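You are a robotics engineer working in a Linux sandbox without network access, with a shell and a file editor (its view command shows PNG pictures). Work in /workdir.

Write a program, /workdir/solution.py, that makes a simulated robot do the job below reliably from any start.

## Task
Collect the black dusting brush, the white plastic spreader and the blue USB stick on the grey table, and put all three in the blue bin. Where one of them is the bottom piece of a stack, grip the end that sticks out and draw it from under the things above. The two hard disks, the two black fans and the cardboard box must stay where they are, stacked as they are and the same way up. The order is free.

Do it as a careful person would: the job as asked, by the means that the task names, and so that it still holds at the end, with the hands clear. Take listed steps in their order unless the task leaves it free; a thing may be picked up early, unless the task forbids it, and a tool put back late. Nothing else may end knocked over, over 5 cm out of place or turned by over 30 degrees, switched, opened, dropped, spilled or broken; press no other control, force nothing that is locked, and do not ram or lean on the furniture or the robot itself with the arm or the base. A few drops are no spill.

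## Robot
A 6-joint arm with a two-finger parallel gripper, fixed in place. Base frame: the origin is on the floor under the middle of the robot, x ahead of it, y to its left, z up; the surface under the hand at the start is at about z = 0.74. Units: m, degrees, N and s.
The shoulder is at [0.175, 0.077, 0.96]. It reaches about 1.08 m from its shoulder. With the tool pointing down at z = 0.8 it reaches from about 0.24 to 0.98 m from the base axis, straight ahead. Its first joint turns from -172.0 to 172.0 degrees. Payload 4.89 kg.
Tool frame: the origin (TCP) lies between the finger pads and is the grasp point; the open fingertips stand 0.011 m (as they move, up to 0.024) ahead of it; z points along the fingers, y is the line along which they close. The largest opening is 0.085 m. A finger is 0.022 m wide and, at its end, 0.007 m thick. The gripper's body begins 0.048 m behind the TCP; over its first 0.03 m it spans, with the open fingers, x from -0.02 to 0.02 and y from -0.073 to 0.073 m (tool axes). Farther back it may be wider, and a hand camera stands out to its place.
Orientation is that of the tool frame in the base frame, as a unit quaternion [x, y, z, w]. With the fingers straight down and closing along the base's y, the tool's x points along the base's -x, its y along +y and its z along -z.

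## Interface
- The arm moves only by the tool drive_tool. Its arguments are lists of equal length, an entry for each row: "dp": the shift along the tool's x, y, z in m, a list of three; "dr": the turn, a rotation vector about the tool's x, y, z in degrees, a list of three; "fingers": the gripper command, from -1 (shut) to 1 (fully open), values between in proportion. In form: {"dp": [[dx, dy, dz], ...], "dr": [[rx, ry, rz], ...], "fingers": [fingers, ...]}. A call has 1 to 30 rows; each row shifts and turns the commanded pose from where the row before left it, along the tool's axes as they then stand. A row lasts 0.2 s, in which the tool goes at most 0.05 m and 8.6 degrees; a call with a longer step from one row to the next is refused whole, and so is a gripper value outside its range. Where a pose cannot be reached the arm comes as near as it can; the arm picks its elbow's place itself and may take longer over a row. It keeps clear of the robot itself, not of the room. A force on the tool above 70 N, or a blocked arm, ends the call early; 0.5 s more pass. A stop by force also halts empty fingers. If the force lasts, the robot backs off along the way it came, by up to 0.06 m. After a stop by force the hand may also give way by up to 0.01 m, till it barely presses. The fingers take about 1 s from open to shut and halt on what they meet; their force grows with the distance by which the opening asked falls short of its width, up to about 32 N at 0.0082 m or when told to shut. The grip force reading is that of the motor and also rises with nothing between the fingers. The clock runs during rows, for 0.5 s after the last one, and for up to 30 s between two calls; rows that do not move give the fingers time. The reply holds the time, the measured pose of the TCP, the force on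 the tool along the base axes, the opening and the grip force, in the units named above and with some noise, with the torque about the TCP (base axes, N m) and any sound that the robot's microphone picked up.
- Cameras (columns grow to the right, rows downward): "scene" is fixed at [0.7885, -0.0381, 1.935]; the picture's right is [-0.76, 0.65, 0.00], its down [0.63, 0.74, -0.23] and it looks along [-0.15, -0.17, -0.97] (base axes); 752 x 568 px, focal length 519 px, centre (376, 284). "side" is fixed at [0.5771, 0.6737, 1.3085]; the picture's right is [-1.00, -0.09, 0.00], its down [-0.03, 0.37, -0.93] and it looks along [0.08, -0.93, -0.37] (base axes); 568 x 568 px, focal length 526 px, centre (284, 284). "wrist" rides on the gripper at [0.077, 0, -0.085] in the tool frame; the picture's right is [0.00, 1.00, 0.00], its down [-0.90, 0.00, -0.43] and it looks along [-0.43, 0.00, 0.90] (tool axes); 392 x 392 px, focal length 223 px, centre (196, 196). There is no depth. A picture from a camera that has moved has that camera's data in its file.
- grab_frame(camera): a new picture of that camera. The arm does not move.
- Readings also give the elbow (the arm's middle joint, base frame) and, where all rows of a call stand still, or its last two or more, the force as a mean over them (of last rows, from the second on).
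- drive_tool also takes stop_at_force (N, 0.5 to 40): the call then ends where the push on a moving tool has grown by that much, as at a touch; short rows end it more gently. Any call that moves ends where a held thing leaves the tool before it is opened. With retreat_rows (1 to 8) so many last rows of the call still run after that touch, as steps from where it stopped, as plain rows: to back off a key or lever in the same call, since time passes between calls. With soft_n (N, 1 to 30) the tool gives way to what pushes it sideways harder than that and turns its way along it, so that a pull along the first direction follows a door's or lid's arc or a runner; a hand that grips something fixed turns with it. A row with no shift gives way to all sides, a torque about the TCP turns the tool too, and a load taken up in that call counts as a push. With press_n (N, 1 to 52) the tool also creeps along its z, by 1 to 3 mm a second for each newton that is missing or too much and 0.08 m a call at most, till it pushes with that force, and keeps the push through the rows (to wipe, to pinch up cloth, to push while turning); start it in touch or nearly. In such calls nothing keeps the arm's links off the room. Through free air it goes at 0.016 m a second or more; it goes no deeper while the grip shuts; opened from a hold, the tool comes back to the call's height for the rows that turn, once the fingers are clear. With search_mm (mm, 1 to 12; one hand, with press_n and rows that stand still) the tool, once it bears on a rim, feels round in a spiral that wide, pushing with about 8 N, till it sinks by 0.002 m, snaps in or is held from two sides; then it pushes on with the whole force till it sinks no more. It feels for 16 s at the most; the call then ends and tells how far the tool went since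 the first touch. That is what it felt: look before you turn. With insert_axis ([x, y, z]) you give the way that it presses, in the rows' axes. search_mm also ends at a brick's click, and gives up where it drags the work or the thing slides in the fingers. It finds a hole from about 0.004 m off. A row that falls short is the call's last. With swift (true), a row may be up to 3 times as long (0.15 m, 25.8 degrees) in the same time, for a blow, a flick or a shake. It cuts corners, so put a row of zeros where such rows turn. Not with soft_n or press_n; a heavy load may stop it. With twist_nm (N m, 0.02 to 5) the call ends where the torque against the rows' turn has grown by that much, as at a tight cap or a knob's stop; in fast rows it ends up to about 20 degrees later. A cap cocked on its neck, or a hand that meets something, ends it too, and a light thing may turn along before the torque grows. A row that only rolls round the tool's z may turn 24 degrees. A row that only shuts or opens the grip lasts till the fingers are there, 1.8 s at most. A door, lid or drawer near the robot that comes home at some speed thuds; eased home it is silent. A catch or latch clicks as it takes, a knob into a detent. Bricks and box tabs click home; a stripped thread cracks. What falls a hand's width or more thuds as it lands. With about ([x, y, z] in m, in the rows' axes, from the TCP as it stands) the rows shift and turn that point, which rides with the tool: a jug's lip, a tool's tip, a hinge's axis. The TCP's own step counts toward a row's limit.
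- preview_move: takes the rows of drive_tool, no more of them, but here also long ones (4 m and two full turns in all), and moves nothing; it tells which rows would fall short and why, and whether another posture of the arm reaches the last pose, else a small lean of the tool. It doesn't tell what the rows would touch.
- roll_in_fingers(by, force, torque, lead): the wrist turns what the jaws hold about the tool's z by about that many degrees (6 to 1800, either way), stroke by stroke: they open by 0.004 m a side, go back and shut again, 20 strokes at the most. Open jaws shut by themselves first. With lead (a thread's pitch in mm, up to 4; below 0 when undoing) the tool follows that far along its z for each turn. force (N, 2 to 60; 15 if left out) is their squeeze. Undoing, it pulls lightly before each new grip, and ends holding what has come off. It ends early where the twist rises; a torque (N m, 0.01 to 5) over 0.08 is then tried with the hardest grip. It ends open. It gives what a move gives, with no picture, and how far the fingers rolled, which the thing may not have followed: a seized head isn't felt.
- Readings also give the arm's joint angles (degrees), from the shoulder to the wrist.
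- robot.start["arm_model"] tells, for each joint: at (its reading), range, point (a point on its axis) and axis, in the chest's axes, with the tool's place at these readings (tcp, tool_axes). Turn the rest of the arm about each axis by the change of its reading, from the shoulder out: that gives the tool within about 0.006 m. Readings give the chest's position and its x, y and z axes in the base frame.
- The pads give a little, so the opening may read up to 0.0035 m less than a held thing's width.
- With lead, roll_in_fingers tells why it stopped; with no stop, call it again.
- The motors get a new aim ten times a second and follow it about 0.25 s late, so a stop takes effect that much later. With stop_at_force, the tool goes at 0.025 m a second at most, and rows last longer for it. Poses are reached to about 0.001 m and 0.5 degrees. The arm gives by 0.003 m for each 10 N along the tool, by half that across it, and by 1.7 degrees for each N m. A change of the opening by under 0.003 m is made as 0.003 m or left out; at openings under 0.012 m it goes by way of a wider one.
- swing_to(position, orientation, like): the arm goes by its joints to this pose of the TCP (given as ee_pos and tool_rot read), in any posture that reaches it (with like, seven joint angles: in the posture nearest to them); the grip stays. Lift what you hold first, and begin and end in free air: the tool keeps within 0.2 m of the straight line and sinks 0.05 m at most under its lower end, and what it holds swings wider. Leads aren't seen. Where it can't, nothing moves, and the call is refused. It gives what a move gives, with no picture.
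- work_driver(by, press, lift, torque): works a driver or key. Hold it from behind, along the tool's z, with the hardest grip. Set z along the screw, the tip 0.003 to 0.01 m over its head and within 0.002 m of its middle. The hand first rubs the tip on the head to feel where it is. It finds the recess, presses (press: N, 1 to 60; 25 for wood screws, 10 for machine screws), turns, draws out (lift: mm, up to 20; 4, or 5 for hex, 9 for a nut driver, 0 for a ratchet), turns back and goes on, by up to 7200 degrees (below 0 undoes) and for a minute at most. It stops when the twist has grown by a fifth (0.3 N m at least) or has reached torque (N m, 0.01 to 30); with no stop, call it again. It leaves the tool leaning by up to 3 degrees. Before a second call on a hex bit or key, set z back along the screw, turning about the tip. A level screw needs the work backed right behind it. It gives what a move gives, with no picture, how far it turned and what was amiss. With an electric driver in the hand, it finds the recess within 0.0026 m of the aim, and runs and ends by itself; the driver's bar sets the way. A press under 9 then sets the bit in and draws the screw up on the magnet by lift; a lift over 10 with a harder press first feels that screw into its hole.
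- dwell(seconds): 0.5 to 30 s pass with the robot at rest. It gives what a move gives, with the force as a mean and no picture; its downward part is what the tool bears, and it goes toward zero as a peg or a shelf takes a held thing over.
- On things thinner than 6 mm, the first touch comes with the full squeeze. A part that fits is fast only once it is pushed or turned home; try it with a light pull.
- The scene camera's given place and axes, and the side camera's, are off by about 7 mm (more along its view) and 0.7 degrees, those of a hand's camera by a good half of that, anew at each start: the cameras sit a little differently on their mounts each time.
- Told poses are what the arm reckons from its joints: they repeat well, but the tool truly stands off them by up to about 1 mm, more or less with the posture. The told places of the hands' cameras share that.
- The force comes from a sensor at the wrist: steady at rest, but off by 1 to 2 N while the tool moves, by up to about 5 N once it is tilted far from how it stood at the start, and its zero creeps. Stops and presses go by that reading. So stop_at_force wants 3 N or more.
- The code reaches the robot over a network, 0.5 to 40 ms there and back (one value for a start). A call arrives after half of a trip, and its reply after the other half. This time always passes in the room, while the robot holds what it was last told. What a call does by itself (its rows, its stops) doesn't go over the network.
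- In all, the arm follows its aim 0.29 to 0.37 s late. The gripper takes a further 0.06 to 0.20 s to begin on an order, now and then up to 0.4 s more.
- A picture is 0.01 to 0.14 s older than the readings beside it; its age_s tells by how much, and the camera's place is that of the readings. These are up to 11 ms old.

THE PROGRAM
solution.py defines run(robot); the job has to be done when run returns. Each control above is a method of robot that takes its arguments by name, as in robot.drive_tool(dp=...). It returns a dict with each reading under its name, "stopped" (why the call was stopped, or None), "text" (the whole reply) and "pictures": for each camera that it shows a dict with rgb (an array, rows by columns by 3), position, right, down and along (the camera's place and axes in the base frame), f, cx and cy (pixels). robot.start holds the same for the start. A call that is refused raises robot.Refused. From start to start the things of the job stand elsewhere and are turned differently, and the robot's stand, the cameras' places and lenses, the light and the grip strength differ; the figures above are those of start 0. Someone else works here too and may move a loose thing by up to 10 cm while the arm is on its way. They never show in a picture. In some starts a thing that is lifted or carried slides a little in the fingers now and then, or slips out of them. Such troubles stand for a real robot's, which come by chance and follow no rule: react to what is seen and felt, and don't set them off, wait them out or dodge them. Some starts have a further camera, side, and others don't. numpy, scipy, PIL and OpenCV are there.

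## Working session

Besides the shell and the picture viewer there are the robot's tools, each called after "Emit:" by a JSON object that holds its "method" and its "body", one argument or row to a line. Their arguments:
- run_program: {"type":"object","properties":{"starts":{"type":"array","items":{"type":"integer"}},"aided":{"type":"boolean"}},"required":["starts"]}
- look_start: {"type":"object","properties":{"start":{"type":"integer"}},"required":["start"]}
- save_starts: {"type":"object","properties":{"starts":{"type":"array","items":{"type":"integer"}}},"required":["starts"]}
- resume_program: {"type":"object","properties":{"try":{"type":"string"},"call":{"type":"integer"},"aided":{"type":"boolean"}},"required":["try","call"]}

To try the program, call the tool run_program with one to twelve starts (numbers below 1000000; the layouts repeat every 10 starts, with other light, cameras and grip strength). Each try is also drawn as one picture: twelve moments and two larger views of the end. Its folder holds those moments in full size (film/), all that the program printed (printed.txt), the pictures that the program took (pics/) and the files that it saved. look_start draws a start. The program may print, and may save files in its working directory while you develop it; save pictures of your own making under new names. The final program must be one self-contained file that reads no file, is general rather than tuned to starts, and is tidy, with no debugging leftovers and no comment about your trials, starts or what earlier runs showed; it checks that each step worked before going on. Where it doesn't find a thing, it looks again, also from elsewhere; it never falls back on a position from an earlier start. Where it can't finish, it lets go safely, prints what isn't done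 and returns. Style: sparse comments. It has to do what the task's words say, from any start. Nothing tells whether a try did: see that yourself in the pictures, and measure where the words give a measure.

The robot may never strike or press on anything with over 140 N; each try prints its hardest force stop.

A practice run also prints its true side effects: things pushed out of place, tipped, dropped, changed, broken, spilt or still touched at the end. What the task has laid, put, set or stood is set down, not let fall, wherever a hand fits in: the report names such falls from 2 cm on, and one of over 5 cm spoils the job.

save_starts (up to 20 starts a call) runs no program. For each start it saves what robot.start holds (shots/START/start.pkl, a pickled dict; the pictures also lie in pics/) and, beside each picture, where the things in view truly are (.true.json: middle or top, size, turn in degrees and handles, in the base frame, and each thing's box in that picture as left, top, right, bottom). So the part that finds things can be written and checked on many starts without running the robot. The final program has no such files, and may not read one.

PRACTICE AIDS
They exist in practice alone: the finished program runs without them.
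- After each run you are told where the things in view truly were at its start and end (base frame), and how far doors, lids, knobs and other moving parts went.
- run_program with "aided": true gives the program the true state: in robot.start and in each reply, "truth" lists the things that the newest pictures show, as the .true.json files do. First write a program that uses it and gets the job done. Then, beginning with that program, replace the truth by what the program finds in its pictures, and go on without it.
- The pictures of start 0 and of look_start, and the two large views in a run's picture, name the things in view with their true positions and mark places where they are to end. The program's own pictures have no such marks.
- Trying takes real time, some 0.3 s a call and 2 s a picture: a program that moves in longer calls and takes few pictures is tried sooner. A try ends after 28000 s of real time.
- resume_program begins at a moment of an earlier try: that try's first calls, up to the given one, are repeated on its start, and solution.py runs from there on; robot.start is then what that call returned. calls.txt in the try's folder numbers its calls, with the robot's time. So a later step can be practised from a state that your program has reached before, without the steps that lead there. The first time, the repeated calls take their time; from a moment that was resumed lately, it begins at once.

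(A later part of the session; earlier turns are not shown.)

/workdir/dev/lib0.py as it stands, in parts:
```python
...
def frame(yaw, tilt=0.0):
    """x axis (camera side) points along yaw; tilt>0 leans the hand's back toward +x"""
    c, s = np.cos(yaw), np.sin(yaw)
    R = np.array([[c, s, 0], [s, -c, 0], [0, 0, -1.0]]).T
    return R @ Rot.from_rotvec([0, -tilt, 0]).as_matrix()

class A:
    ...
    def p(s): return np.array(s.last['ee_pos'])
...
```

View /tmp/m_a.png

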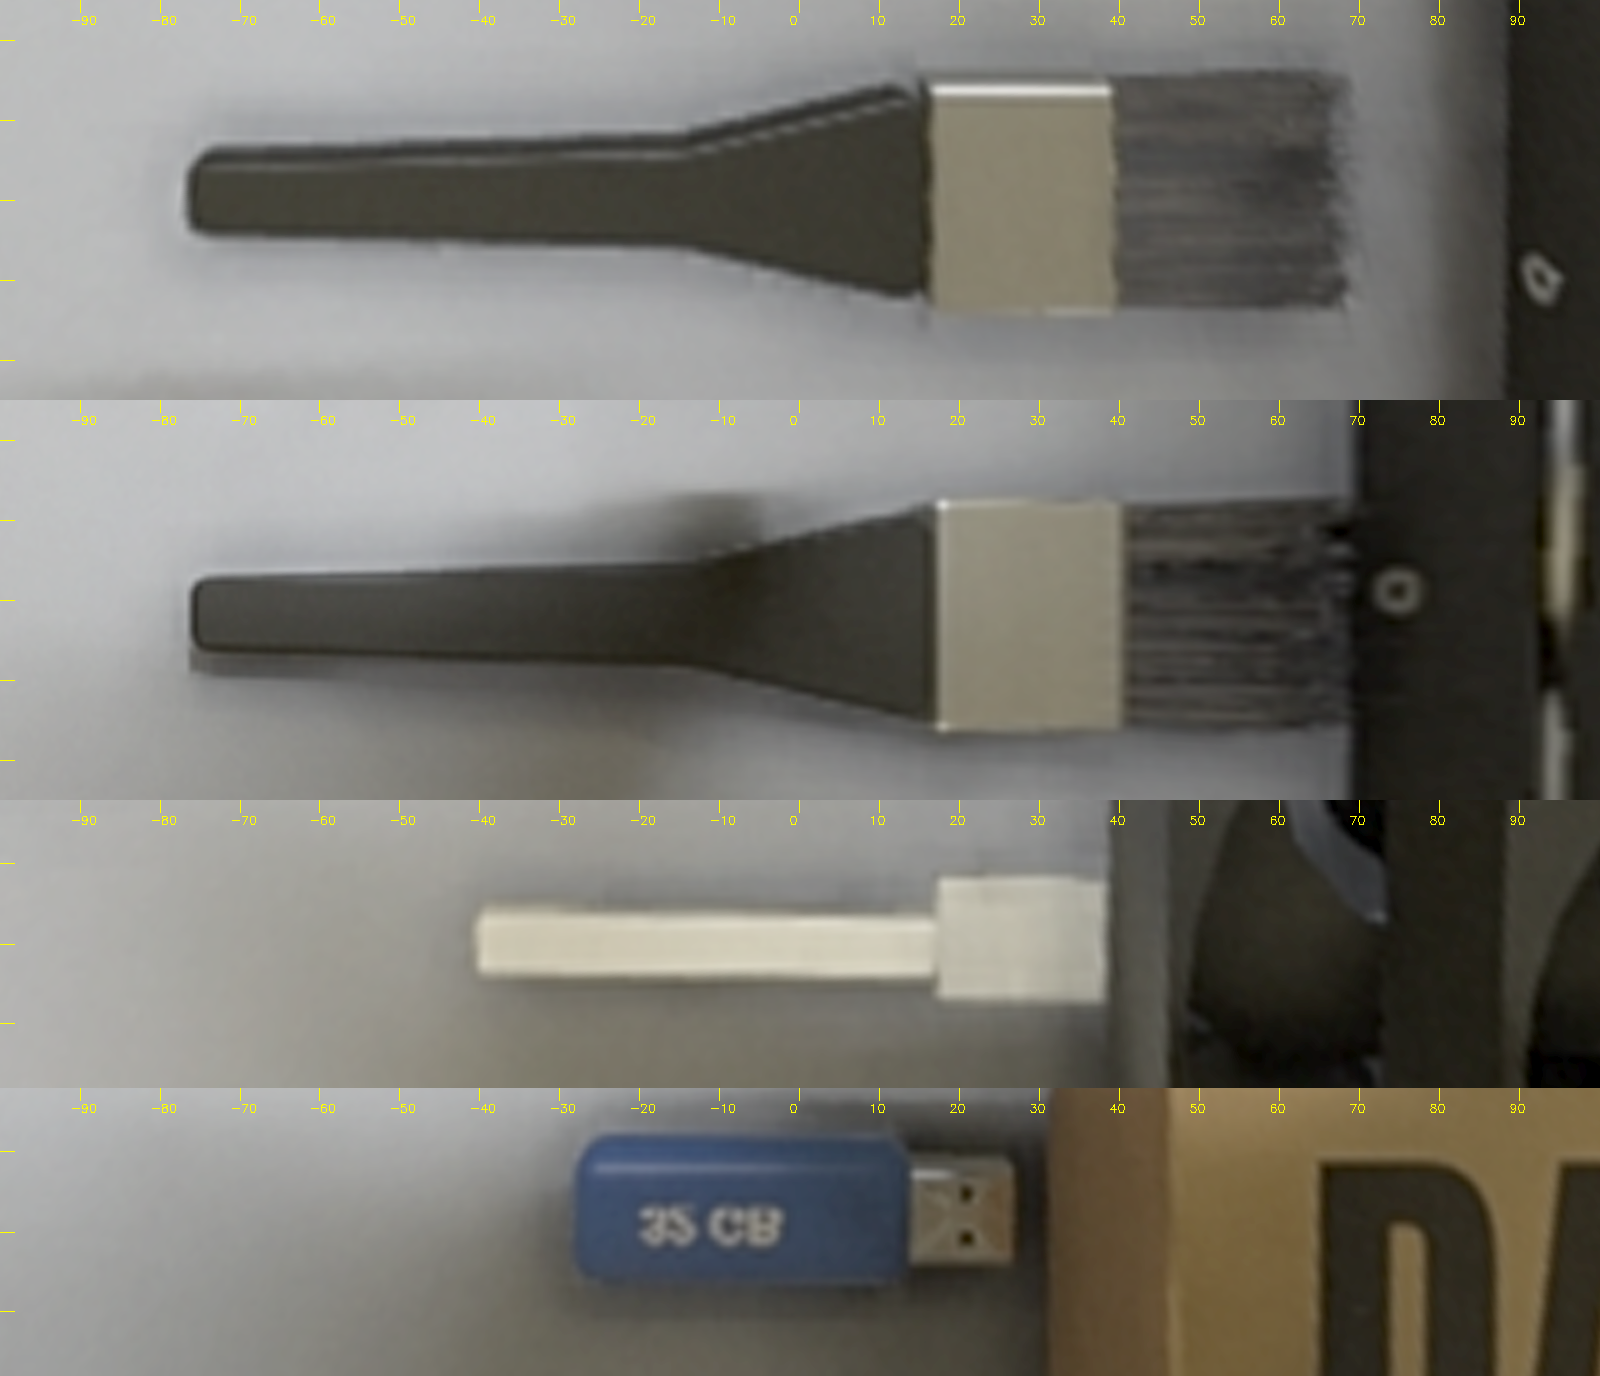

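```bash
mkdir -p /workdir/src; cd /workdir; cat > src/a_geometry.py <<'EOF'
"""Draws the brush, the spreader and the USB stick clear of their stacks and sets them down in the blue bin."""
from dataclasses import dataclass
from itertools import product

import cv2
import numpy as np
from scipy import ndimage
from scipy.spatial.transform import Rotation

UP = np.array([0.0, 0.0, 1.0])
TABLE_Z = 0.74


# ---------------------------------------------------------------- shapes

@dataclass(frozen=True)
class Thing:
    """A flat thing whose x axis runs from its free end to its head."""
    name: str
    outline: tuple      # (x, half width) from end to end
    thick: float
    grips: tuple        # places along x for the fingers, the best first
    width: float        # between the fingers
    shown: float        # x up to which its own colour reaches
    tone: tuple         # weights of log red, green and blue that make it stand out
    contrast: float

    @property
    def half(self):
        return self.outline[-1][0]

    def half_width(self, x):
        return np.interp(x, *np.transpose(self.outline))

    def points(self):
        xs = np.linspace(-self.half, self.half, 9)
        return np.array([(x, s * self.half_width(x), z) for x in xs for s in (-1, 1) for z in (0, self.thick)])


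BRUSH = Thing("dusting brush", ((-0.0775, 0.005), (-0.013, 0.0068), (0.018, 0.0148), (0.0775, 0.016)),
              0.008, (-0.028, -0.045, -0.06), 0.021, 0.017, (-0.5, -0.5, 0.0), 0.7)
SPREADER = Thing("spreader", ((-0.041, 0.004), (0.0189, 0.004), (0.019, 0.008), (0.041, 0.008)),
                 0.005, (-0.017, -0.028, -0.003), 0.008, 0.017, (1.0, 0.3, -0.3), 0.22)
STICK = Thing("USB stick", ((-0.029, 0.009), (0.0149, 0.009), (0.015, 0.0062), (0.029, 0.0062)),
              0.009, (-0.009, -0.018, 0.002), 0.018, 0.015, (-1.0, 0.0, 1.0), 0.45)

# Each stack as blocks of (half length, half width, height).
STACKS = {"box": ((0.085, 0.1, 0.055),),
          "disks": ((0.051, 0.0735, 0.053),),
          "fans": ((0.06, 0.06, 0.026), (0.04, 0.04, 0.049))}

# The bin's x axis runs from its back wall to its low front.
BIN_HEIGHT, BIN_FRONT, BIN_FLOOR, BIN_WALL = 0.125, 0.066, 0.004, 0.003
BIN_FOOT, BIN_RIM = np.array([0.110, 0.069]), np.array([0.1145, 0.0725])
BIN_BLOCK = ((0.118, 0.075, BIN_HEIGHT),)


def turn(axis, angle):
    return Rotation.from_rotvec(np.multiply.outer(angle, np.eye(3)["xyz".index(axis)])).as_matrix()


def unit(v):
    return v / np.linalg.norm(v, axis=-1, keepdims=True)


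def to_world(pose, points):
    """A pose is (x, y, z, yaw)."""
    return points @ turn("z", pose[3]).T + pose[:3]


def to_local(pose, points):
    return (points - pose[:3]) @ turn("z", pose[3])


def block_corners(block):
    return np.array(list(product((-block[0], block[0]), (-block[1], block[1]), (0, block[2]))))


def block_distance(pose, blocks, points):
    """Signed distance from points to blocks that stand on the table."""
    local = to_local(pose, points)
    local[..., :2] = np.abs(local[..., :2])
    beyond = local[..., None, :] - np.array(blocks)
    return (np.linalg.norm(np.maximum(beyond, 0), axis=-1) + np.minimum(beyond.max(-1), 0)).min(-1)


# ---------------------------------------------------------------- hand and arm

def linkage_angle(opening):
    return np.arcsin(opening / 0.1143 - 0.101)


def fingertip(opening):
    """How far the fingertips stand ahead of the TCP."""
    return 0.011 + 0.05715 * (np.cos(linkage_angle(opening)) - 0.766)


def hand_parts(opening):
    """Convex pieces of the hand in the tool frame, each as two outlines that are joined corner to corner."""
    def slab(x, y0, y1, z):
        return [(-x, y0, z), (x, y0, z), (x, y1, z), (-x, y1, z)]

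    def ring(radius, z):
        return [(radius * np.cos(a), radius * np.sin(a), z) for a in np.arange(12) * np.pi / 6]

    y, tip = opening / 2, fingertip(opening)
    crank = np.radians(33.2) - linkage_angle(opening)
    ky, kz = 0.0306 + 0.0317 * np.cos(crank), -0.0839 + 0.0317 * np.sin(crank)
    side = [(slab(0.011, y, y + 0.0075, tip), slab(0.011, y, y + 0.0135, tip - 0.008)),
            (slab(0.011, y, y + 0.0135, tip - 0.008), slab(0.011, y, y + 0.0145, tip - 0.038)),
            (slab(0.0135, y + 0.012, y + 0.029, tip - 0.04), slab(0.009, ky - 0.01, ky + 0.0075, kz + 0.004)),
            (slab(0.0125, ky - 0.01, ky + 0.0075, kz + 0.002), slab(0.0125, 0.025, 0.042, -0.09)),
            (slab(0.0195, y + 0.001, y + 0.014, tip - 0.037), slab(0.0195, 0.005, 0.02, -0.078))]
    camera = [(0.1, -0.099), (0.09, -0.077), (0.065, -0.091), (0.075, -0.115)]
    parts = [np.array(part) * (1, s, 1) for part in side for s in (-1, 1)]
    return parts + [np.array(part) for part in (
        (slab(0.0175, -0.02, 0.02, -0.048), slab(0.0175, -0.042, 0.042, -0.085)),
        (ring(0.03, -0.085), ring(0.0385, -0.1)),
        (ring(0.0385, -0.1), ring(0.0385, -0.16)),
        (slab(0.005, -0.006, 0.006, -0.123) + np.array([0.037, 0, 0]),
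         slab(0.005, -0.006, 0.006, -0.098) + np.array([0.07, 0, 0])),
        [[(x, y, z) for x, z in camera] for y in (-0.014, 0.014)])]


def hand_points(opening):
    points = []
    for a, b in hand_parts(opening):
        count = int(np.linalg.norm(a - b, axis=1).max() / 0.012) + 2
        points.append(np.linspace(a, b, count).reshape(-1, 3))
    return np.concatenate(points)


def tool_rotation(yaw, pitch=0.0):
    """Fingers down and the camera toward yaw; a positive pitch raises the camera's side."""
    return turn("z", yaw) @ turn("x", np.pi) @ turn("y", pitch)


class Kinematics:
    """Closed-form model of the arm in its elbow-up posture."""

    def __init__(self, start):
        model = start["arm_model"]
        first, _, _, elbow, wrist1, wrist2, _ = np.array(model["point"])
        angle = np.radians(model["at"][0])
        plane = np.array([[np.cos(angle), np.sin(angle), 0], UP])
        self.origin = first + start["chest position"]
        self.upper = np.linalg.norm(plane @ (elbow - first))
        self.fore = np.linalg.norm(plane @ (wrist1 - elbow))
        self.offset = (wrist2 - first) @ np.cross(UP, plane[0])
        to_tcp = model["tcp"] - wrist2
        self.hand = to_tcp @ np.array(model["axis"][6])
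        self.link = abs(to_tcp @ np.array(model["axis"][5]))
        self.limits = np.radians(np.delete(model["range"], 2, axis=0))

    def joints(self, position, rotation):
        z = rotation[..., 2]
        centre = position - self.hand * z - self.origin
        radius = np.maximum(np.linalg.norm(centre[..., :2], axis=-1), self.offset)
        pan = np.arctan2(centre[..., 1], centre[..., 0]) - np.arcsin(self.offset / radius)
        out = np.stack([np.cos(pan), np.sin(pan), 0 * pan], -1)
        across = np.cross(UP, out)
        link = unit(np.cross(z, across))
        wrist = centre - self.link * link
        r, h = (wrist * out).sum(-1), wrist[..., 2]
        bend = np.arccos(np.clip((r * r + h * h - self.upper ** 2 - self.fore ** 2) / (2 * self.upper * self.fore), -1, 1))
        lift = np.arctan2(r, h) - np.arctan2(self.fore * np.sin(bend), self.upper + self.fore * np.cos(bend))
        wrist1 = lift + bend + np.arctan2(link[..., 2], (link * out).sum(-1))
        wrist2 = np.arccos(np.clip((z * across).sum(-1), -1, 1))
        roll = np.arctan2((link * rotation[..., 1]).sum(-1), -(link * rotation[..., 0]).sum(-1))
        return np.stack([pan, lift, bend, wrist1, wrist2, roll], -1)

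    def frames(self, q):
        """The chain of link ends from the shoulder to the TCP, and the tool's rotation."""
        pan, lift, bend, wrist1, wrist2, roll = q
        base = turn("z", pan)
        across = base[:, 1]
        elbow = self.origin + self.upper * (base @ turn("y", lift))[:, 2]
        wrist = elbow + self.fore * (base @ turn("y", lift + bend))[:, 2]
        flange = base @ turn("y", lift + bend - wrist1)
        rotation = flange @ turn("x", np.pi / 2 - wrist2) @ tool_rotation(np.pi) @ turn("z", roll)
        shift = self.offset * across
        centre = wrist + shift + self.link * flange[:, 0]
        chain = [self.origin + shift, elbow + shift, elbow, wrist, wrist + shift, centre,
                 centre + self.hand * rotation[:, 2]]
        return np.array(chain), rotation

    def ease(self, position, rotation):
        """Degrees left to the nearest joint limit, a stretched elbow or a folded wrist."""
        q = self.joints(position, rotation)
        low = np.maximum(self.limits[:, 0], np.radians([-180, -180, 8, 0, 30, -180]))
        high = np.minimum(self.limits[:, 1], np.radians([180, 180, 155, 185, 150, 180]))
        return np.degrees(np.minimum(q - low, high - q).min(-1))
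EOF
cat > src/c_planning.py <<'EOF'


# ---------------------------------------------------------------- planning

HOVER = BIN_HEIGHT + 0.07       # of the TCP over the table, when it travels
SPREAD = 0.022                  # by which the jaws stand wider than a thing before they shut
RELEASE = 0.01                  # by which they open to let go
RAMP = np.radians(14)
ROOM = 0.013                    # clearance that is wanted round the hand
MIN_ROOM = 0.003
MIN_EASE = 5.0


@dataclass
class Grip:
    """The tool's pose in the frame of the thing that it holds."""
    thing: Thing
    position: np.ndarray
    rotation: np.ndarray

    def tool_pose(self, pose):
        return to_world(pose, self.position), turn("z", pose[3]) @ self.rotation

    def thing_points(self, position, rotation):
        return (self.thing.points() - self.position) @ self.rotation @ rotation.T + position


@dataclass
class Pick:
    grip: Grip
    spread: float
    draw: float
    ramp: float
    cost: float


@dataclass
class Placing:
    """The tool's pose in the bin's frame."""
    position: np.ndarray
    rotation: np.ndarray
    room: float
    cost: float

    def tool_pose(self, bin_pose):
        return to_world(bin_pose, self.position), turn("z", bin_pose[3]) @ self.rotation


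def make_grip(thing, place, side, pitch):
    rotation = tool_rotation(0.0 if side > 0 else np.pi, pitch)
    tip = fingertip(thing.width) * rotation[:, 2]
    height = 0.0007 + 0.011 * abs(np.sin(pitch))
    # A leaning finger meets a thin thing with its lower corner.
    corner = 0.007 * np.clip(pitch / np.radians(15), -1, 1) * side
    return Grip(thing, np.array([place + corner, 0, height]) - tip, rotation)


def covered_length(thing, pose, stacks):
    """How far the thing has to go toward its free end till its head is out from under every stack."""
    shifts = np.arange(-0.04, 2 * thing.half, 0.002)
    head = np.array([[(thing.half - s, y * thing.half_width(thing.half), 0.001) for y in (-1, 1)] for s in shifts])
    under = np.zeros(len(shifts), bool)
    for name, stack in stacks.items():
        under |= block_distance(stack, STACKS[name], to_world(pose, head)).min(1) < 0
    return shifts[under].max() if under.any() else shifts[0]


def drawn_poses(pick, pose):
    """The tool's poses with the handle raised round the head's tip, and after the pull."""
    grip = pick.grip
    pivot = np.array([grip.thing.half, 0, 0])
    tilt = turn("y", pick.ramp)
    raised = pivot + tilt @ (grip.position - pivot)
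    rotation = turn("z", pose[3]) @ tilt @ grip.rotation
    return [(to_world(pose, raised - (draw, 0, 0)), rotation) for draw in (0.0, pick.draw)]


def pick_options(kinematics, thing, pose, stacks, bin_pose, places):
    """Reachable grips in which the hand stays clear of the stacks and the bin."""
    covered = covered_length(thing, pose, stacks)
    draw = covered + 0.02 if covered > -0.015 else 0.0
    ramp = RAMP if covered > 0.008 else 0.0
    obstacles = [(stack, STACKS[name]) for name, stack in stacks.items()] + [(bin_pose, BIN_BLOCK)]
    pitches = np.radians([0, 8, -8, 16, -16, 24, -24])
    options = []
    for (rank, place), side, pitch in product(enumerate(places), (-1, 1), pitches):
        pick = Pick(make_grip(thing, place, side, pitch), SPREAD, draw, ramp, 0.0)
        poses = [pick.grip.tool_pose(pose)] + drawn_poses(pick, pose)
        above = [(np.append(p[:2], pose[2] + HOVER), r) for p, r in poses]
        ease = min(kinematics.ease(p, r) for p, r in poses + above)
        if ease < MIN_EASE:
            continue
        for pick.spread in (SPREAD, SPREAD / 2):
            openings = (thing.width + pick.spread, thing.width, thing.width)
            points = np.concatenate([hand_points(w) @ r.T + p for w, (p, r) in zip(openings, poses)])
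            room = min(block_distance(at, blocks, points).min() for at, blocks in obstacles)
            if room > MIN_ROOM:
                pick.cost = (3 * rank + shortfall(room) + max(0, 15 - ease) / 5 + 2 * (pick.spread < SPREAD)
                             + (2 if ramp else 1) * (np.degrees(pitch) / 20) ** 2)
                options.append(pick)
                break
    return sorted(options, key=lambda option: option.cost)


def shortfall(room):
    return (np.maximum(ROOM - room, 0) / 0.003) ** 2


def plan_placing(kinematics, grip, bin_pose, laid, lift=0.0):
    """The best way to stand the held thing on the bin's floor, or None. laid: points of what lies there."""
    thing = grip.thing
    hand = hand_points(thing.width + RELEASE) @ grip.rotation.T
    body = thing.points() - grip.position
    spine = np.array([(x, 0, thing.thick / 2) for x in np.linspace(-thing.half, thing.half, 9)]) - grip.position
    spins = turn("z", np.radians(np.arange(0, 360, 5)))
    shares = np.array(list(product(np.linspace(0, 1, 5), (0, 0.5, 1))))
    best = None
    for dip, roll in product(np.radians([0, 7, -7, 14, -14, 21, -21]), np.radians([0, 10, -10, 20, -20])):
        tilt = turn("y", dip) @ turn("x", roll)
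        points = np.concatenate([hand, body]) @ tilt.T
        height = BIN_FLOOR + lift - points[:, 2].min()
        fall = (spine[4] @ tilt.T)[2] + height - BIN_FLOOR - lift - thing.thick / 2
        lean = np.degrees(np.arccos(-(tilt @ grip.rotation)[2, 2]))
        fixed = (fall / 0.006) ** 2 + (lean / 40) ** 2
        if fall > 0.015 or lean > 36 or (best and fixed > best.cost):
            continue
        points[:, 2] += height
        points = points[points[:, 2] < BIN_HEIGHT + 0.01]
        walls = BIN_FOOT - BIN_WALL + np.outer(points[:, 2] / BIN_HEIGHT, (0, BIN_RIM[1] - BIN_FOOT[1])) - (0.003, 0)
        flat = (points @ spins.transpose(0, 2, 1))[..., :2]
        low, high = (-walls - flat).max(1), (walls - flat).min(1)
        room = ((high - low) / 2).min(1)
        fits = room > MIN_ROOM
        if not fits.any():
            continue
        room = room[fits]
        keep = np.minimum(room[:, None], (ROOM + 0.004, ROOM))
        low, high = low[fits] + keep, high[fits] - keep
        xy = low[:, None] + (high - low)[:, None] * shares
        positions = np.dstack([xy, np.full(xy.shape[:2], height)])
        turns = (spins[fits] @ tilt)[:, None]
        rotations = turn("z", bin_pose[3]) @ turns @ grip.rotation
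        ease = np.minimum(*[kinematics.ease(to_world(bin_pose, positions + up * UP), rotations)
                            for up in (0, HOVER - height)])
        cost = fixed + shortfall(room)[:, None] + np.maximum(20 - ease, 0) / 5 + 0.2 * np.abs(shares - 0.5).sum(1)
        if len(laid):
            lying = (spine @ turns.swapaxes(-1, -2) + positions[:, :, None])[..., :2]
            gaps = np.linalg.norm(lying[..., None, :] - laid[:, :2], axis=-1).min((-1, -2))
            cost += np.clip(2 - gaps / 0.015, 0, 1.5)
        cost[ease < MIN_EASE] = np.inf
        i, j = np.unravel_index(cost.argmin(), cost.shape)
        if cost[i, j] < (best.cost if best else np.inf):
            best = Placing(positions[i, j], turns[i, 0] @ grip.rotation, room[i], cost[i, j])
    return best


def plan_pick(kinematics, options, bin_pose, laid):
    """The grip that serves best for both taking the thing and setting it down."""
    best, least = None, np.inf
    for pick in options:
        if pick.cost > least:
            break
        placing = plan_placing(kinematics, pick.grip, bin_pose, laid)
        cost = pick.cost + (placing.cost if placing else 100)
        if cost < least:
            best, least = pick, cost
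    return best
EOF
cat > dev/t_plan.py <<'EOF'
import pickle,json,time,numpy as np
exec(open('src/a_geometry.py').read()+open('src/c_planning.py').read())
log=pickle.load(open('runs/002_start0/log.pkl','rb'))
s=pickle.load(open('shots/0/start.pkl','rb')); K=Kinematics(s); print(K.__dict__)
for _,_,r in log[::4]:
    R=Rotation.from_quat(r['tool_rot']).as_matrix(); q=K.joints(np.array(r['ee_pos']),R); ch,R2=K.frames(q)
    print(np.round(np.degrees(q)-np.delete(r['joint angles'],2),1), np.round(ch[-1]-r['ee_pos'],4), np.abs(R2-R).max().round(4))
for i in range(10):
    s=pickle.load(open(f'shots/{i}/start.pkl','rb')); K=Kinematics(s)
    T={t['name']:np.array([*t['centre'][:2],.74,np.radians(t.get('yaw',0))]) for t in json.load(open(f'shots/{i}/pics/000_scene.true.json'))['things']}
    stacks={'box':T['boxed dvd drive'],'disks':T['yellow-tagged hard disk'],'fans':T['large case fan']}
    b=T['blue spares bin']-[0,0,0,np.pi/2]
    laid=np.zeros((0,3))
    for th,n in ((BRUSH,'dusting brush'),(SPREADER,'paste spreader'),(STICK,'usb stick')):
        t=time.time()
        o=pick_options(K,th,T[n],stacks,b,th.grips); p=plan_pick(K,o,b,laid); pl=plan_placing(K,p.grip,b,laid)
        G=p.grip.rotation; Ro=pl.rotation@G.T
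        print(i,th.name[:5],f'n={len(o)} side {np.sign(G[0,0]):+.0f} pitch {np.degrees(np.arcsin(G[2,0])):+.0f} x {p.grip.position[0]:.3f} draw {p.draw:.3f} c {p.cost:.1f} | room {pl.room*1e3:.1f} cost {pl.cost:.1f} pos {np.round(pl.position,3)} ypr {np.round(Rotation.from_matrix(Ro).as_euler("ZYX",degrees=True))} ease {K.ease(*pl.tool_pose(b)):.0f} t {time.time()-t:.1f}')
        laid=np.concatenate([laid,p.grip.thing_points(pl.position,pl.rotation)[::2]])
EOF
python3 dev/t_plan.py
```

```text
{'origin': array([6.01e-02, 1.00e-04, 9.60e-01]), 'upper': np.float64(0.42501677418151956), 'fore': np.float64(0.3920096679206946), 'offset': np.float64(0.13403222933930167), 'hand': np.float64(0.24203333), 'link': np.float64(0.09996684999999998), 'limits': array([[-2.96705973,  2.96705973],
       [-1.65806279,  1.95476876],
       [ 0.03490659,  2.86233997],
       [-1.15191731,  4.76474886],
       [-2.96705973,  2.96705973],
       [-3.05432619,  3.05432619]])}Traceback (most recent call last):
  File "/workdir/dev/t_plan.py", line 6, in <module>
    R=Rotation.from_quat(r['tool_rot']).as_matrix(); q=K.joints(np.array(r['ee_pos']),R); ch,R2=K.frames(q)
                         ~^^^^^^^^^^^^
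KeyError: 'tool_rot'
```

```bash
cd /workdir; python3 - <<'EOF'
import pickle
log=pickle.load(open('runs/002_start0/log.pkl','rb'))
r=log[0][2]; print({k:(v if k not in('pictures','truth') else '..') for k,v in r.items()}); print({k:v for k,v in r['pictures']['wrist'].items() if k!='rgb'})
EOF
python3 - <<'EOF'
s=open('/workdir/dev/t_plan.py').read()
a=s.index('for _,_,r in log'); b=s.index('for i in range(10)')
s=s[:a]+'''for p,R,j in (([0.8004, -0.1137, 0.9001],tool_rotation(np.pi,np.radians(-30)),[-22.7, 32.7, 0.0, 98.1, 159.2, 78.8, -19.7]),([0.5352, -0.2146, 0.7771],tool_rotation(np.pi/4,np.radians(13.5)),[-45.8, 24.8, 0.0, 123.2, 147.9, 76.5, 89.1]),([0.4034, -0.5586, 0.9429],tool_rotation(np.pi*.75),[-70.3, 25.7, 0.0, 88.0, 113.4, 89.8, -25.3])):
    q=K.joints(np.array(p),R); ch,R2=K.frames(q)
    print(np.round(np.degrees(q)-np.delete(j,2),1), np.round(ch[-1]-p,4), np.abs(R2-R).max().round(4))
'''+s[b:]
s=s.replace("; print(K.__dict__)","")
open('/workdir/dev/t_plan.py','w').write(s)
EOF
python3 dev/t_plan.py
```

```text
{'stopped': None, 'text': 'taken', 'taken': '', 'truth': '..', 'pictures': '..'}
{'position': array([ 0.638 , -0.4129,  1.0277]), 'right': array([ 7.085e-01,  7.057e-01, -6.000e-04]), 'down': array([ 0.6356, -0.6377,  0.4352]), 'along': array([ 0.3067, -0.3087, -0.9003]), 'f': 223.4, 'cx': 196.0, 'cy': 196.0, 'age_s': 0.016}
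[-0.  -0.  -0.2 -0.6  0.1 -0.2] [-0.  0.  0.] 0.0
[0.  0.1 0.  0.  0.  0.1] [ 0. -0.  0.] 0.0
[ 0.1 -0.1  0.3  0.4  0.2  0.1] [ 0. -0.  0.] 0.0
0 dusti n=42 side -1 pitch +16 x -0.028 draw 0.018 c 0.6 | room 8.0 cost 3.9 pos [-0.012  0.019  0.033] ypr [-40.   0.  10.] ease 16 t 0.9
0 sprea n=34 side -1 pitch +0 x -0.017 draw 0.040 c 0.0 | room 10.1 cost 2.5 pos [-0.015 -0.018  0.032] ypr [145.   0.  20.] ease 31 t 1.2
0 USB s n=40 side -1 pitch +16 x -0.009 draw 0.014 c 0.6 | room 13.4 cost 1.8 pos [-0.037  0.019  0.036] ypr [-45.   7.   0.] ease 22 t 2.6
1 dusti n=40 side +1 pitch +8 x -0.028 draw 0.018 c 0.2 | room 7.4 cost 4.9 pos [-0.017  0.016  0.035] ypr [-30.   0.  20.] ease 31 t 0.9
1 sprea n=34 side -1 pitch +16 x -0.017 draw 0.040 c 1.3 | room 16.1 cost 2.6 pos [-0.014  0.024  0.038] ypr [-110.    7.    0.] ease 23 t 2.5
1 USB s n=40 side -1 pitch +16 x -0.009 draw 0.014 c 0.6 | room 15.6 cost 2.3 pos [-0.013  0.025  0.036] ypr [-110.    7.    0.] ease 23 t 3.1
2 dusti n=42 side -1 pitch +16 x -0.028 draw 0.020 c 0.6 | room 8.0 cost 3.3 pos [0.026 0.019 0.033] ypr [-140.    0.  -10.] ease 31 t 0.8
2 sprea n=34 side -1 pitch +8 x -0.017 draw 0.040 c 0.3 | room 11.6 cost 1.4 pos [-0.028  0.024  0.034] ypr [-145.    0.  -20.] ease 29 t 1.1
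2 USB s n=40 side -1 pitch +16 x -0.009 draw 0.012 c 0.6 | room 15.4 cost 2.2 pos [0.005 0.027 0.036] ypr [-100.    7.    0.] ease 30 t 2.8
3 dusti n=42 side -1 pitch +8 x -0.028 draw 0.018 c 0.2 | room 7.7 cost 3.4 pos [ 0.009 -0.016  0.033] ypr [145.   0.  10.] ease 38 t 0.6
3 sprea n=34 side -1 pitch +8 x -0.017 draw 0.040 c 0.3 | room 11.6 cost 1.2 pos [0.028 0.024 0.034] ypr [-35.   0.  20.] ease 31 t 0.9
3 USB s n=40 side +1 pitch +16 x -0.009 draw 0.012 c 0.6 | room 13.3 cost 1.7 pos [-0.001  0.019  0.033] ypr [135.  -7.   0.] ease 38 t 2.3
4 dusti n=42 side -1 pitch +8 x -0.028 draw 0.018 c 0.2 | room 7.7 cost 3.4 pos [-0.009  0.016  0.033] ypr [-35.   0.  10.] ease 35 t 0.7
4 sprea n=34 side -1 pitch +8 x -0.017 draw 0.040 c 0.3 | room 11.6 cost 1.9 pos [0.035 0.024 0.034] ypr [-35.   0.  20.] ease 40 t 1.1
4 USB s n=40 side -1 pitch +16 x -0.009 draw 0.012 c 0.6 | room 16.1 cost 1.3 pos [-0.055  0.01   0.036] ypr [-50.   7. -10.] ease 31 t 2.4
5 dusti n=42 side -1 pitch +8 x -0.028 draw 0.018 c 0.2 | room 7.7 cost 3.4 pos [ 0.009 -0.016  0.033] ypr [145.   0.  10.] ease 52 t 0.7
5 sprea n=34 side -1 pitch +8 x -0.017 draw 0.040 c 0.3 | room 11.6 cost 1.9 pos [-0.035 -0.024  0.034] ypr [145.   0.  20.] ease 40 t 1.1
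5 USB s n=40 side -1 pitch +16 x -0.009 draw 0.012 c 0.6 | room 12.6 cost 1.1 pos [ 0.06  -0.011  0.036] ypr [135.   7. -10.] ease 35 t 2.4
6 dusti n=42 side -1 pitch +8 x -0.028 draw 0.018 c 0.2 | room 7.7 cost 3.4 pos [-0.009  0.016  0.033] ypr [-35.   0.  10.] ease 35 t 0.7
6 sprea n=34 side -1 pitch +8 x -0.017 draw 0.040 c 0.3 | room 11.6 cost 1.1 pos [-0.021 -0.024  0.034] ypr [145.   0.  20.] ease 42 t 0.9
6 USB s n=40 side -1 pitch +0 x -0.009 draw 0.014 c 0.0 | room 10.6 cost 2.2 pos [0.052 0.023 0.035] ypr [-35.   7.  20.] ease 38 t 2.3
7 dusti n=42 side +1 pitch +8 x -0.028 draw 0.018 c 0.2 | room 7.4 cost 5.0 pos [0.028 0.016 0.035] ypr [-150.    0.  -20.] ease 30 t 1.0
7 sprea n=34 side -1 pitch +16 x -0.017 draw 0.040 c 1.3 | room 16.0 cost 3.3 pos [0.008 0.021 0.039] ypr [-80.   7. -10.] ease 19 t 3.0
7 USB s n=40 side -1 pitch +16 x -0.009 draw 0.012 c 0.6 | room 17.4 cost 2.9 pos [0.005 0.021 0.036] ypr [-80.   7. -10.] ease 20 t 5.1
8 dusti n=42 side -1 pitch +8 x -0.028 draw 0.020 c 0.2 | room 7.7 cost 3.4 pos [-0.009  0.016  0.033] ypr [-35.   0.  10.] ease 45 t 0.7
8 sprea n=34 side -1 pitch +8 x -0.017 draw 0.040 c 0.3 | room 12.7 cost 1.4 pos [-0.02  -0.02   0.038] ypr [140.   7.  10.] ease 40 t 1.0
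8 USB s n=38 side -1 pitch +0 x -0.009 draw 0.012 c 0.0 | room 10.6 cost 2.2 pos [0.052 0.023 0.035] ypr [-35.   7.  20.] ease 39 t 2.4
9 dusti n=17 side -1 pitch +24 x -0.025 draw 0.018 c 1.4 | room 8.0 cost 3.2 pos [ 0.023 -0.02   0.031] ypr [140.   0.   0.] ease 37 t 0.5
9 sprea n=34 side -1 pitch +8 x -0.017 draw 0.040 c 0.3 | room 11.6 cost 1.2 pos [-0.028 -0.024  0.034] ypr [145.   0.  20.] ease 43 t 1.0
9 USB s n=40 side -1 pitch +16 x -0.009 draw 0.014 c 0.6 | room 12.6 cost 1.2 pos [ 0.06  -0.011  0.036] ypr [135.   7. -10.] ease 35 t 2.7
```

```bash
cd /workdir; cat > src/d_motion.py <<'EOF'


# ---------------------------------------------------------------- motion

class Setback(Exception):
    """A step did not come out as planned."""


class Arm:
    def __init__(self, robot):
        self.robot = robot
        self.state = robot.start
        self.kinematics = Kinematics(robot.start)
        self.fingers = 1.0

    @property
    def position(self):
        return np.array(self.state["ee_pos"])

    @property
    def rotation(self):
        return Rotation.from_quat(self.state["tool_rot"]).as_matrix()

    @property
    def opening(self):
        return self.state["opening"]

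    @property
    def joints(self):
        return np.radians(np.delete(self.state["joint angles"], 2))

    def drive(self, shifts, turns, **options):
        """Runs the rows and tells whether something stopped them."""
        for i in range(0, len(shifts), 30):
            dp, dr = (np.asarray(rows[i:i + 30], float).tolist() for rows in (shifts, turns))
            self.state = self.robot.drive_tool(dp=dp, dr=dr, fingers=[self.fingers] * len(dp), **options)
            if self.state["stopped"]:
                return True
        return False

    def follow(self, poses, step, **options):
        shifts, turns = [], []
        position, rotation = self.position, self.rotation
        for goal, aim in poses:
            twist = Rotation.from_matrix(rotation.T @ aim).as_rotvec()
            count = int(max(np.linalg.norm(goal - position) / step, np.degrees(np.linalg.norm(twist)) / 8)) + 1
            for i in range(count):
                axes = rotation @ Rotation.from_rotvec(twist * i / count).as_matrix()
                shifts.append((goal - position) @ axes / count)
                turns.append(np.degrees(twist) / count)
            position, rotation = goal, aim
        return self.drive(shifts, turns, **options)

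    def move(self, position, rotation, step=0.04):
        self.follow([(position, rotation)], step)
        self.check_arrival(position)

    def check_arrival(self, position):
        if self.state["stopped"] or np.linalg.norm(self.position - position) > 0.015:
            raise Setback(f"the arm fell short ({self.state['stopped']})")

    def feel(self, position, rotation, step=0.003, force=4):
        """Goes toward a pose and tells whether it touched something on the way."""
        return self.follow([(position, rotation)], step, stop_at_force=force)

    def rise(self, height):
        """Goes straight up to this height, or as near to it as the arm reaches."""
        for z in np.arange(height, self.position[2] + 0.004, -0.01):
            position = np.append(self.position[:2], z)
            if self.kinematics.ease(position, self.rotation) > -5:
                self.follow([(position, self.rotation)], 0.025)
                return

    def travel(self, position, rotation):
        """Crosses free air on a straight line, turning the hand the way that its joints allow."""
        start, begin = self.position, self.joints
        end = self.kinematics.joints(position, rotation)
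        count = int(max(np.linalg.norm(position - start) / 0.04, np.degrees(np.abs(end - begin).max()) / 7)) + 1
        poses = []
        for share in np.arange(1, count) / count:
            chain, aim = self.kinematics.frames(begin + share * (end - begin))
            point = start + share * (position - start)
            if self.kinematics.ease(point, aim) < 0:
                point = np.append(chain[-1, :2], max(point[2], chain[-1, 2]))
            poses.append((point, aim))
        self.follow(poses + [(position, rotation)], 0.045)
        self.check_arrival(position)

    def set_jaws(self, opening):
        self.fingers = float(np.clip(opening / 0.0425 - 1, -1, 1))
        self.drive(np.zeros((1, 3)), np.zeros((1, 3)))

    def holds(self, thing):
        return self.fingers == -1 and thing.width * 0.45 < self.opening < thing.width * 1.35 + 0.004
EOF
cat > dev/logger.py <<'EOF'


import pickle as _pickle, time as _time, traceback as _tb
class _Logged:
    def __init__(s, robot):
        s.r = robot; s.start = robot.start; s.Refused = robot.Refused; s.log = [('start', {}, robot.start)]; s.f = open('dev.txt', 'w')
    def note(s, *a):
        print(*a, file=s.f); s.f.flush()
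    def __getattr__(s, name):
        def call(**kw):
            r = getattr(s.r, name)(**kw)
            s.log.append((name, kw, r))
            tr = ' '.join(f"{t['name'][:3]}{t['centre']}{t['yaw']:.0f}/{t['tilt']}" for t in r.get('truth', []) if t['name'][:4] in ('dust', 'past', 'usb ', 'blue'))
            if name == 'drive_tool':
                s.note(len(s.log) - 1, r['time'], f"rows {len(kw['dp'])}", 'G' if 'stop_at_force' in kw else '', r['ee_pos'], r['ft_force'], r['opening'], r['finger_force'], (r['stopped'] or '')[:60], r.get('sound', ''), tr)
            else:
                s.note(len(s.log) - 1, name, kw if name == 'grab_frame' else '', tr)
            return r
        return call
_run = run
def run(robot):
    global NOTE
    L = _Logged(robot); NOTE = L.note
    try:
        _run(L)
    finally:
        _pickle.dump(L.log, open('log.pkl', 'wb'))
EOF
cat > dev/aided.py <<'EOF'


NAMES = {BRUSH: 'dusting brush', SPREADER: 'paste spreader', STICK: 'usb stick'}
def run(robot):
    arm = Arm(robot); K = arm.kinematics; T = {}
    def look(cam):
        r = robot.grab_frame(camera=cam)
        for t in r['truth']:
            if 'yaw' in t: T[t['name']] = np.array([*t['centre'][:2], .74, np.radians(t['yaw'])])
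        return {'box': T['boxed dvd drive'], 'disks': T['yellow-tagged hard disk'], 'fans': T['large case fan']}, T['blue spares bin'] - [0, 0, 0, np.pi / 2]
    laid = np.zeros((0, 3))
    for thing in (STICK, SPREADER, BRUSH):
        for attempt in range(4):
            try:
                arm.rise(.74 + HOVER); arm.set_jaws(.085)
                stacks, b = look('scene')
                for _ in range(2):
                    pose = T[NAMES[thing]]
                    pick = plan_pick(K, pick_options(K, thing, pose, stacks, b, thing.grips), b, laid)
                    p, R = pick.grip.tool_pose(pose)
                    arm.travel(np.append(p[:2], .74 + HOVER), R)
                    stacks, b = look('wrist')
                    if np.abs(T[NAMES[thing]] - pose).max() < .003: break
                    print('moved at hover', thing.name)
                arm.fingers = (thing.width + pick.spread) / .0425 - 1
                arm.move(p + .06 * UP, R); stacks, b = look('wrist')
                if np.abs(T[NAMES[thing]] - pose).max() > .003: raise Setback('moved at low')
                arm.move(p + .012 * UP, R, .02)
                if not arm.feel(p - .008 * UP, R, .002): raise Setback('no table')
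                up = (fingertip(thing.width) - fingertip(arm.opening)) * -R[2, 2] + .0008
                NOTE('touch dz', arm.position[2] + up - p[2])
                pose = pose + [0, 0, arm.position[2] + up - p[2], 0]
                arm.move(*pick.grip.tool_pose(pose))
                arm.set_jaws(0)
                if not arm.holds(thing): raise Setback('missed')
                raised, drawn = drawn_poses(pick, pose)
                if pick.ramp: arm.move(*raised, .004)
                if pick.draw: arm.move(*drawn, .045 if pick.ramp else .01)
                look('wrist')
                arm.rise(.74 + HOVER)
                if not arm.holds(thing): raise Setback('lost at lift')
                look('wrist'); stacks, b = look('scene')
                for _ in range(3):
                    pl = plan_placing(K, pick.grip, b, laid); p, R = pl.tool_pose(b)
                    arm.travel(np.append(p[:2], .74 + HOVER), R)
                    stacks, b2 = look('wrist')
                    if np.abs(b2 - b).max() < .003: break
                    print('bin moved'); b = b2
                if not arm.holds(thing): raise Setback('lost at hover')
                arm.move(np.append(p[:2], .74 + .16), R); look('wrist')
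                t = arm.feel(p - .01 * UP, R, .005)
                NOTE('placed dz', t, arm.position[2] - p[2], 'room', pl.room)
                look('wrist')
                arm.set_jaws(arm.opening + RELEASE); look('wrist')
                arm.rise(.74 + HOVER); look('wrist')
                laid = np.concatenate([laid, pick.grip.thing_points(pl.position, pl.rotation)[::2]])
                break
            except Setback as e:
                print(thing.name, e)
    arm.set_jaws(.085); look('wrist'); look('scene')
EOF
cat src/a_geometry.py src/c_planning.py src/d_motion.py dev/aided.py dev/logger.py > solution.py
```

```text
(no output)
```

Emit:
{"method": "run_program", "body": {
  "starts": [0,1,7,9],
  "aided": true
}}

```text
start 0: the program ran to its end; ended at 133 s after 96 calls; force stops 0; side effects: none; picture: runs/005_start0/film.png
truly, at the start (base frame, m): dusting brush middle [0.692, -0.467, 0.744], turned -135.0 degrees; blue spares bin middle [0.955, -0.114, 0.802], turned -87.0 degrees; paste spreader middle [0.53, -0.29, 0.743], turned -135.0 degrees; usb stick middle [0.403, -0.559, 0.744], turned -135.0 degrees; white-tagged hard disk middle [0.601, -0.559, 0.779], turned -135.0 degrees; yellow-tagged hard disk middle [0.601, -0.558, 0.753], turned -135.0 degrees; large case fan middle [0.474, -0.346, 0.753], turned -135.0 degrees; small case fan middle [0.474, -0.347, 0.776], turned -135.0 degrees; boxed dvd drive middle [0.318, -0.643, 0.767], turned -135.0 degrees; small fan rotor middle [0.474, -0.347, 0.777], turned to 0.0 degrees (shut 0.0, open 360.0); large fan rotor middle [0.474, -0.346, 0.754], turned to 0.0 degrees (shut 0.0, open 360.0)
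truly, at the end (base frame, m): dusting brush middle [0.931, -0.111, 0.754], turned 145.0 degrees; blue spares bin middle [0.955, -0.114, 0.802], turned -87.0 degrees; paste spreader middle [0.913, -0.132, 0.746], turned 150.0 degrees; usb stick middle [0.968, -0.098, 0.749], turned -132.0 degrees; white-tagged hard disk middle [0.601, -0.559, 0.779], turned -135.0 degrees; yellow-tagged hard disk middle [0.601, -0.558, 0.753], turned -135.0 degrees; large case fan middle [0.473, -0.347, 0.752], turned -135.0 degrees; small case fan middle [0.472, -0.348, 0.775], turned -135.0 degrees; boxed dvd drive middle [0.318, -0.643, 0.767], turned -135.0 degrees; computer mouse middle [0.601, -0.106, 0.759], turned -135.0 degrees
truly, parts that move: small fan rotor turns from 0 (shut) to 360 (open) degrees: 0 at the start, 0 to 0 on the way, 0 at the end; large fan rotor turns from 0 (shut) to 360 (open) degrees: 0 at the start, 0 to 0.1 on the way, 0.1 at the end
spreader the arm fell short (stopped in row 9: the held thing left the tool; the commanded pose is now the measured one)

start 1: the program ran to its end; ended at 103 s after 80 calls; force stops 0; side effects: none; picture: runs/005_start1/film.png
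truly, at the start (base frame, m): dusting brush middle [0.763, -0.467, 0.744], turned -135.0 degrees; blue spares bin middle [1.011, -0.114, 0.802], turned 34.0 degrees; paste spreader middle [0.601, -0.29, 0.743], turned -135.0 degrees; usb stick middle [0.474, -0.559, 0.744], turned -135.0 degrees; white-tagged hard disk middle [0.672, -0.559, 0.779], turned -135.0 degrees; yellow-tagged hard disk middle [0.671, -0.558, 0.753], turned -135.0 degrees; large case fan middle [0.544, -0.346, 0.753], turned -135.0 degrees; small case fan middle [0.544, -0.347, 0.776], turned -135.0 degrees; boxed dvd drive middle [0.389, -0.643, 0.767], turned -135.0 degrees; small fan rotor middle [0.544, -0.347, 0.777], turned to 0.0 degrees (shut 0.0, open 360.0); large fan rotor middle [0.544, -0.346, 0.754], turned to 0.0 degrees (shut 0.0, open 360.0)
truly, at the end (base frame, m): dusting brush middle [1.021, -0.12, 0.755], turned -81.0 degrees; blue spares bin middle [1.01, -0.115, 0.802], turned 34.0 degrees; paste spreader middle [1.018, -0.132, 0.746], turned -171.0 degrees; usb stick middle [1.011, -0.093, 0.748], turned -165.0 degrees; white-tagged hard disk middle [0.672, -0.559, 0.779], turned -135.0 degrees; yellow-tagged hard disk middle [0.671, -0.558, 0.753], turned -135.0 degrees; large case fan middle [0.543, -0.349, 0.752], turned -135.0 degrees; small case fan middle [0.542, -0.349, 0.775], turned -135.0 degrees; boxed dvd drive middle [0.389, -0.643, 0.767], turned -135.0 degrees; computer mouse middle [0.672, -0.106, 0.759], turned -135.0 degrees
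truly, parts that move: small fan rotor turns from 0 (shut) to 360 (open) degrees: 0 at the start, 0 to 0 on the way, 0 at the end; large fan rotor turns from 0 (shut) to 360 (open) degrees: 0 at the start, 0 to 0 on the way, -0 at the end

start 7: the program ran to its end; ended at 139 s after 93 calls; force stops 0; side effects: none; picture: runs/005_start7/film.png
truly, at the start (base frame, m): dusting brush middle [0.763, -0.397, 0.744], turned -135.0 degrees; blue spares bin middle [1.022, -0.124, 0.802], turned -50.0 degrees; paste spreader middle [0.6, -0.22, 0.743], turned -135.0 degrees; usb stick middle [0.474, -0.488, 0.744], turned -135.0 degrees; white-tagged hard disk middle [0.672, -0.488, 0.779], turned -135.0 degrees; yellow-tagged hard disk middle [0.671, -0.488, 0.753], turned -135.0 degrees; large case fan middle [0.544, -0.276, 0.753], turned -135.0 degrees; small case fan middle [0.544, -0.276, 0.776], turned -135.0 degrees; boxed dvd drive middle [0.389, -0.573, 0.767], turned -135.0 degrees; computer mouse middle [0.672, -0.035, 0.759], turned -135.0 degrees
truly, at the end (base frame, m): dusting brush middle [1.027, -0.13, 0.758], turned 66.0 degrees; blue spares bin middle [1.022, -0.123, 0.802], turned -50.0 degrees; paste spreader middle [0.994, -0.177, 0.746], turned -175.0 degrees; usb stick middle [1.03, -0.135, 0.748], turned 139.0 degrees; white-tagged hard disk middle [0.672, -0.488, 0.779], turned -135.0 degrees; yellow-tagged hard disk middle [0.671, -0.488, 0.753], turned -135.0 degrees; large case fan middle [0.543, -0.276, 0.752], turned -135.0 degrees; small case fan middle [0.543, -0.277, 0.775], turned -135.0 degrees; boxed dvd drive middle [0.389, -0.573, 0.767], turned -135.0 degrees; computer mouse middle [0.672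, -0.035, 0.759], turned -135.0 degrees
truly, parts that move: small fan rotor turns from 0 (shut) to 360 (open) degrees: 0 at the start, 0 to 0 on the way, 0 at the end; large fan rotor turns from 0 (shut) to 360 (open) degrees: 0 at the start, -0.2 to 0 on the way, -0.2 at the end
USB stick missed

start 9: the program ran to its end; ended at 124 s after 101 calls; force stops 0; side effects: none; picture: runs/005_start9/film.png
truly, at the start (base frame, m): dusting brush middle [0.692, -0.467, 0.744], turned -135.0 degrees; blue spares bin middle [0.871, -0.313, 0.802], turned 174.0 degrees; paste spreader middle [0.53, -0.29, 0.743], turned -135.0 degrees; usb stick middle [0.403, -0.559, 0.744], turned -135.0 degrees; white-tagged hard disk middle [0.601, -0.559, 0.779], turned -135.0 degrees; yellow-tagged hard disk middle [0.601, -0.558, 0.753], turned -135.0 degrees; large case fan middle [0.474, -0.346, 0.753], turned -135.0 degrees; small case fan middle [0.474, -0.347, 0.776], turned -135.0 degrees; boxed dvd drive middle [0.318, -0.643, 0.767], turned -135.0 degrees; small fan rotor middle [0.474, -0.347, 0.777], turned to 0.0 degrees (shut 0.0, open 360.0)
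truly, at the end (base frame, m): dusting brush middle [0.874, -0.284, 0.751], turned -136.0 degrees; blue spares bin middle [0.871, -0.313, 0.802], turned 174.0 degrees; paste spreader middle [0.881, -0.371, 0.746], turned -136.0 degrees; usb stick middle [0.892, -0.315, 0.748], turned 179.0 degrees; white-tagged hard disk middle [0.601, -0.559, 0.779], turned -135.0 degrees; yellow-tagged hard disk middle [0.601, -0.558, 0.753], turned -135.0 degrees; large case fan middle [0.472, -0.348, 0.752], turned -135.0 degrees; small case fan middle [0.471, -0.349, 0.775], turned -135.0 degrees; boxed dvd drive middle [0.318, -0.643, 0.767], turned -135.0 degrees; computer mouse middle [0.601, -0.106, 0.759], turned -135.0 degrees
truly, parts that move: small fan rotor turns from 0 (shut) to 360 (open) degrees: 0 at the start, 0 to 0 on the way, -0 at the end; large fan rotor turns from 0 (shut) to 360 (open) degrees: 0 at the start, -0.1 to 0 on the way, -0 at the end
USB stick missed
spreader the arm fell short (stopped in row 4: the held thing left the tool; the commanded pose is now the measured one)
```

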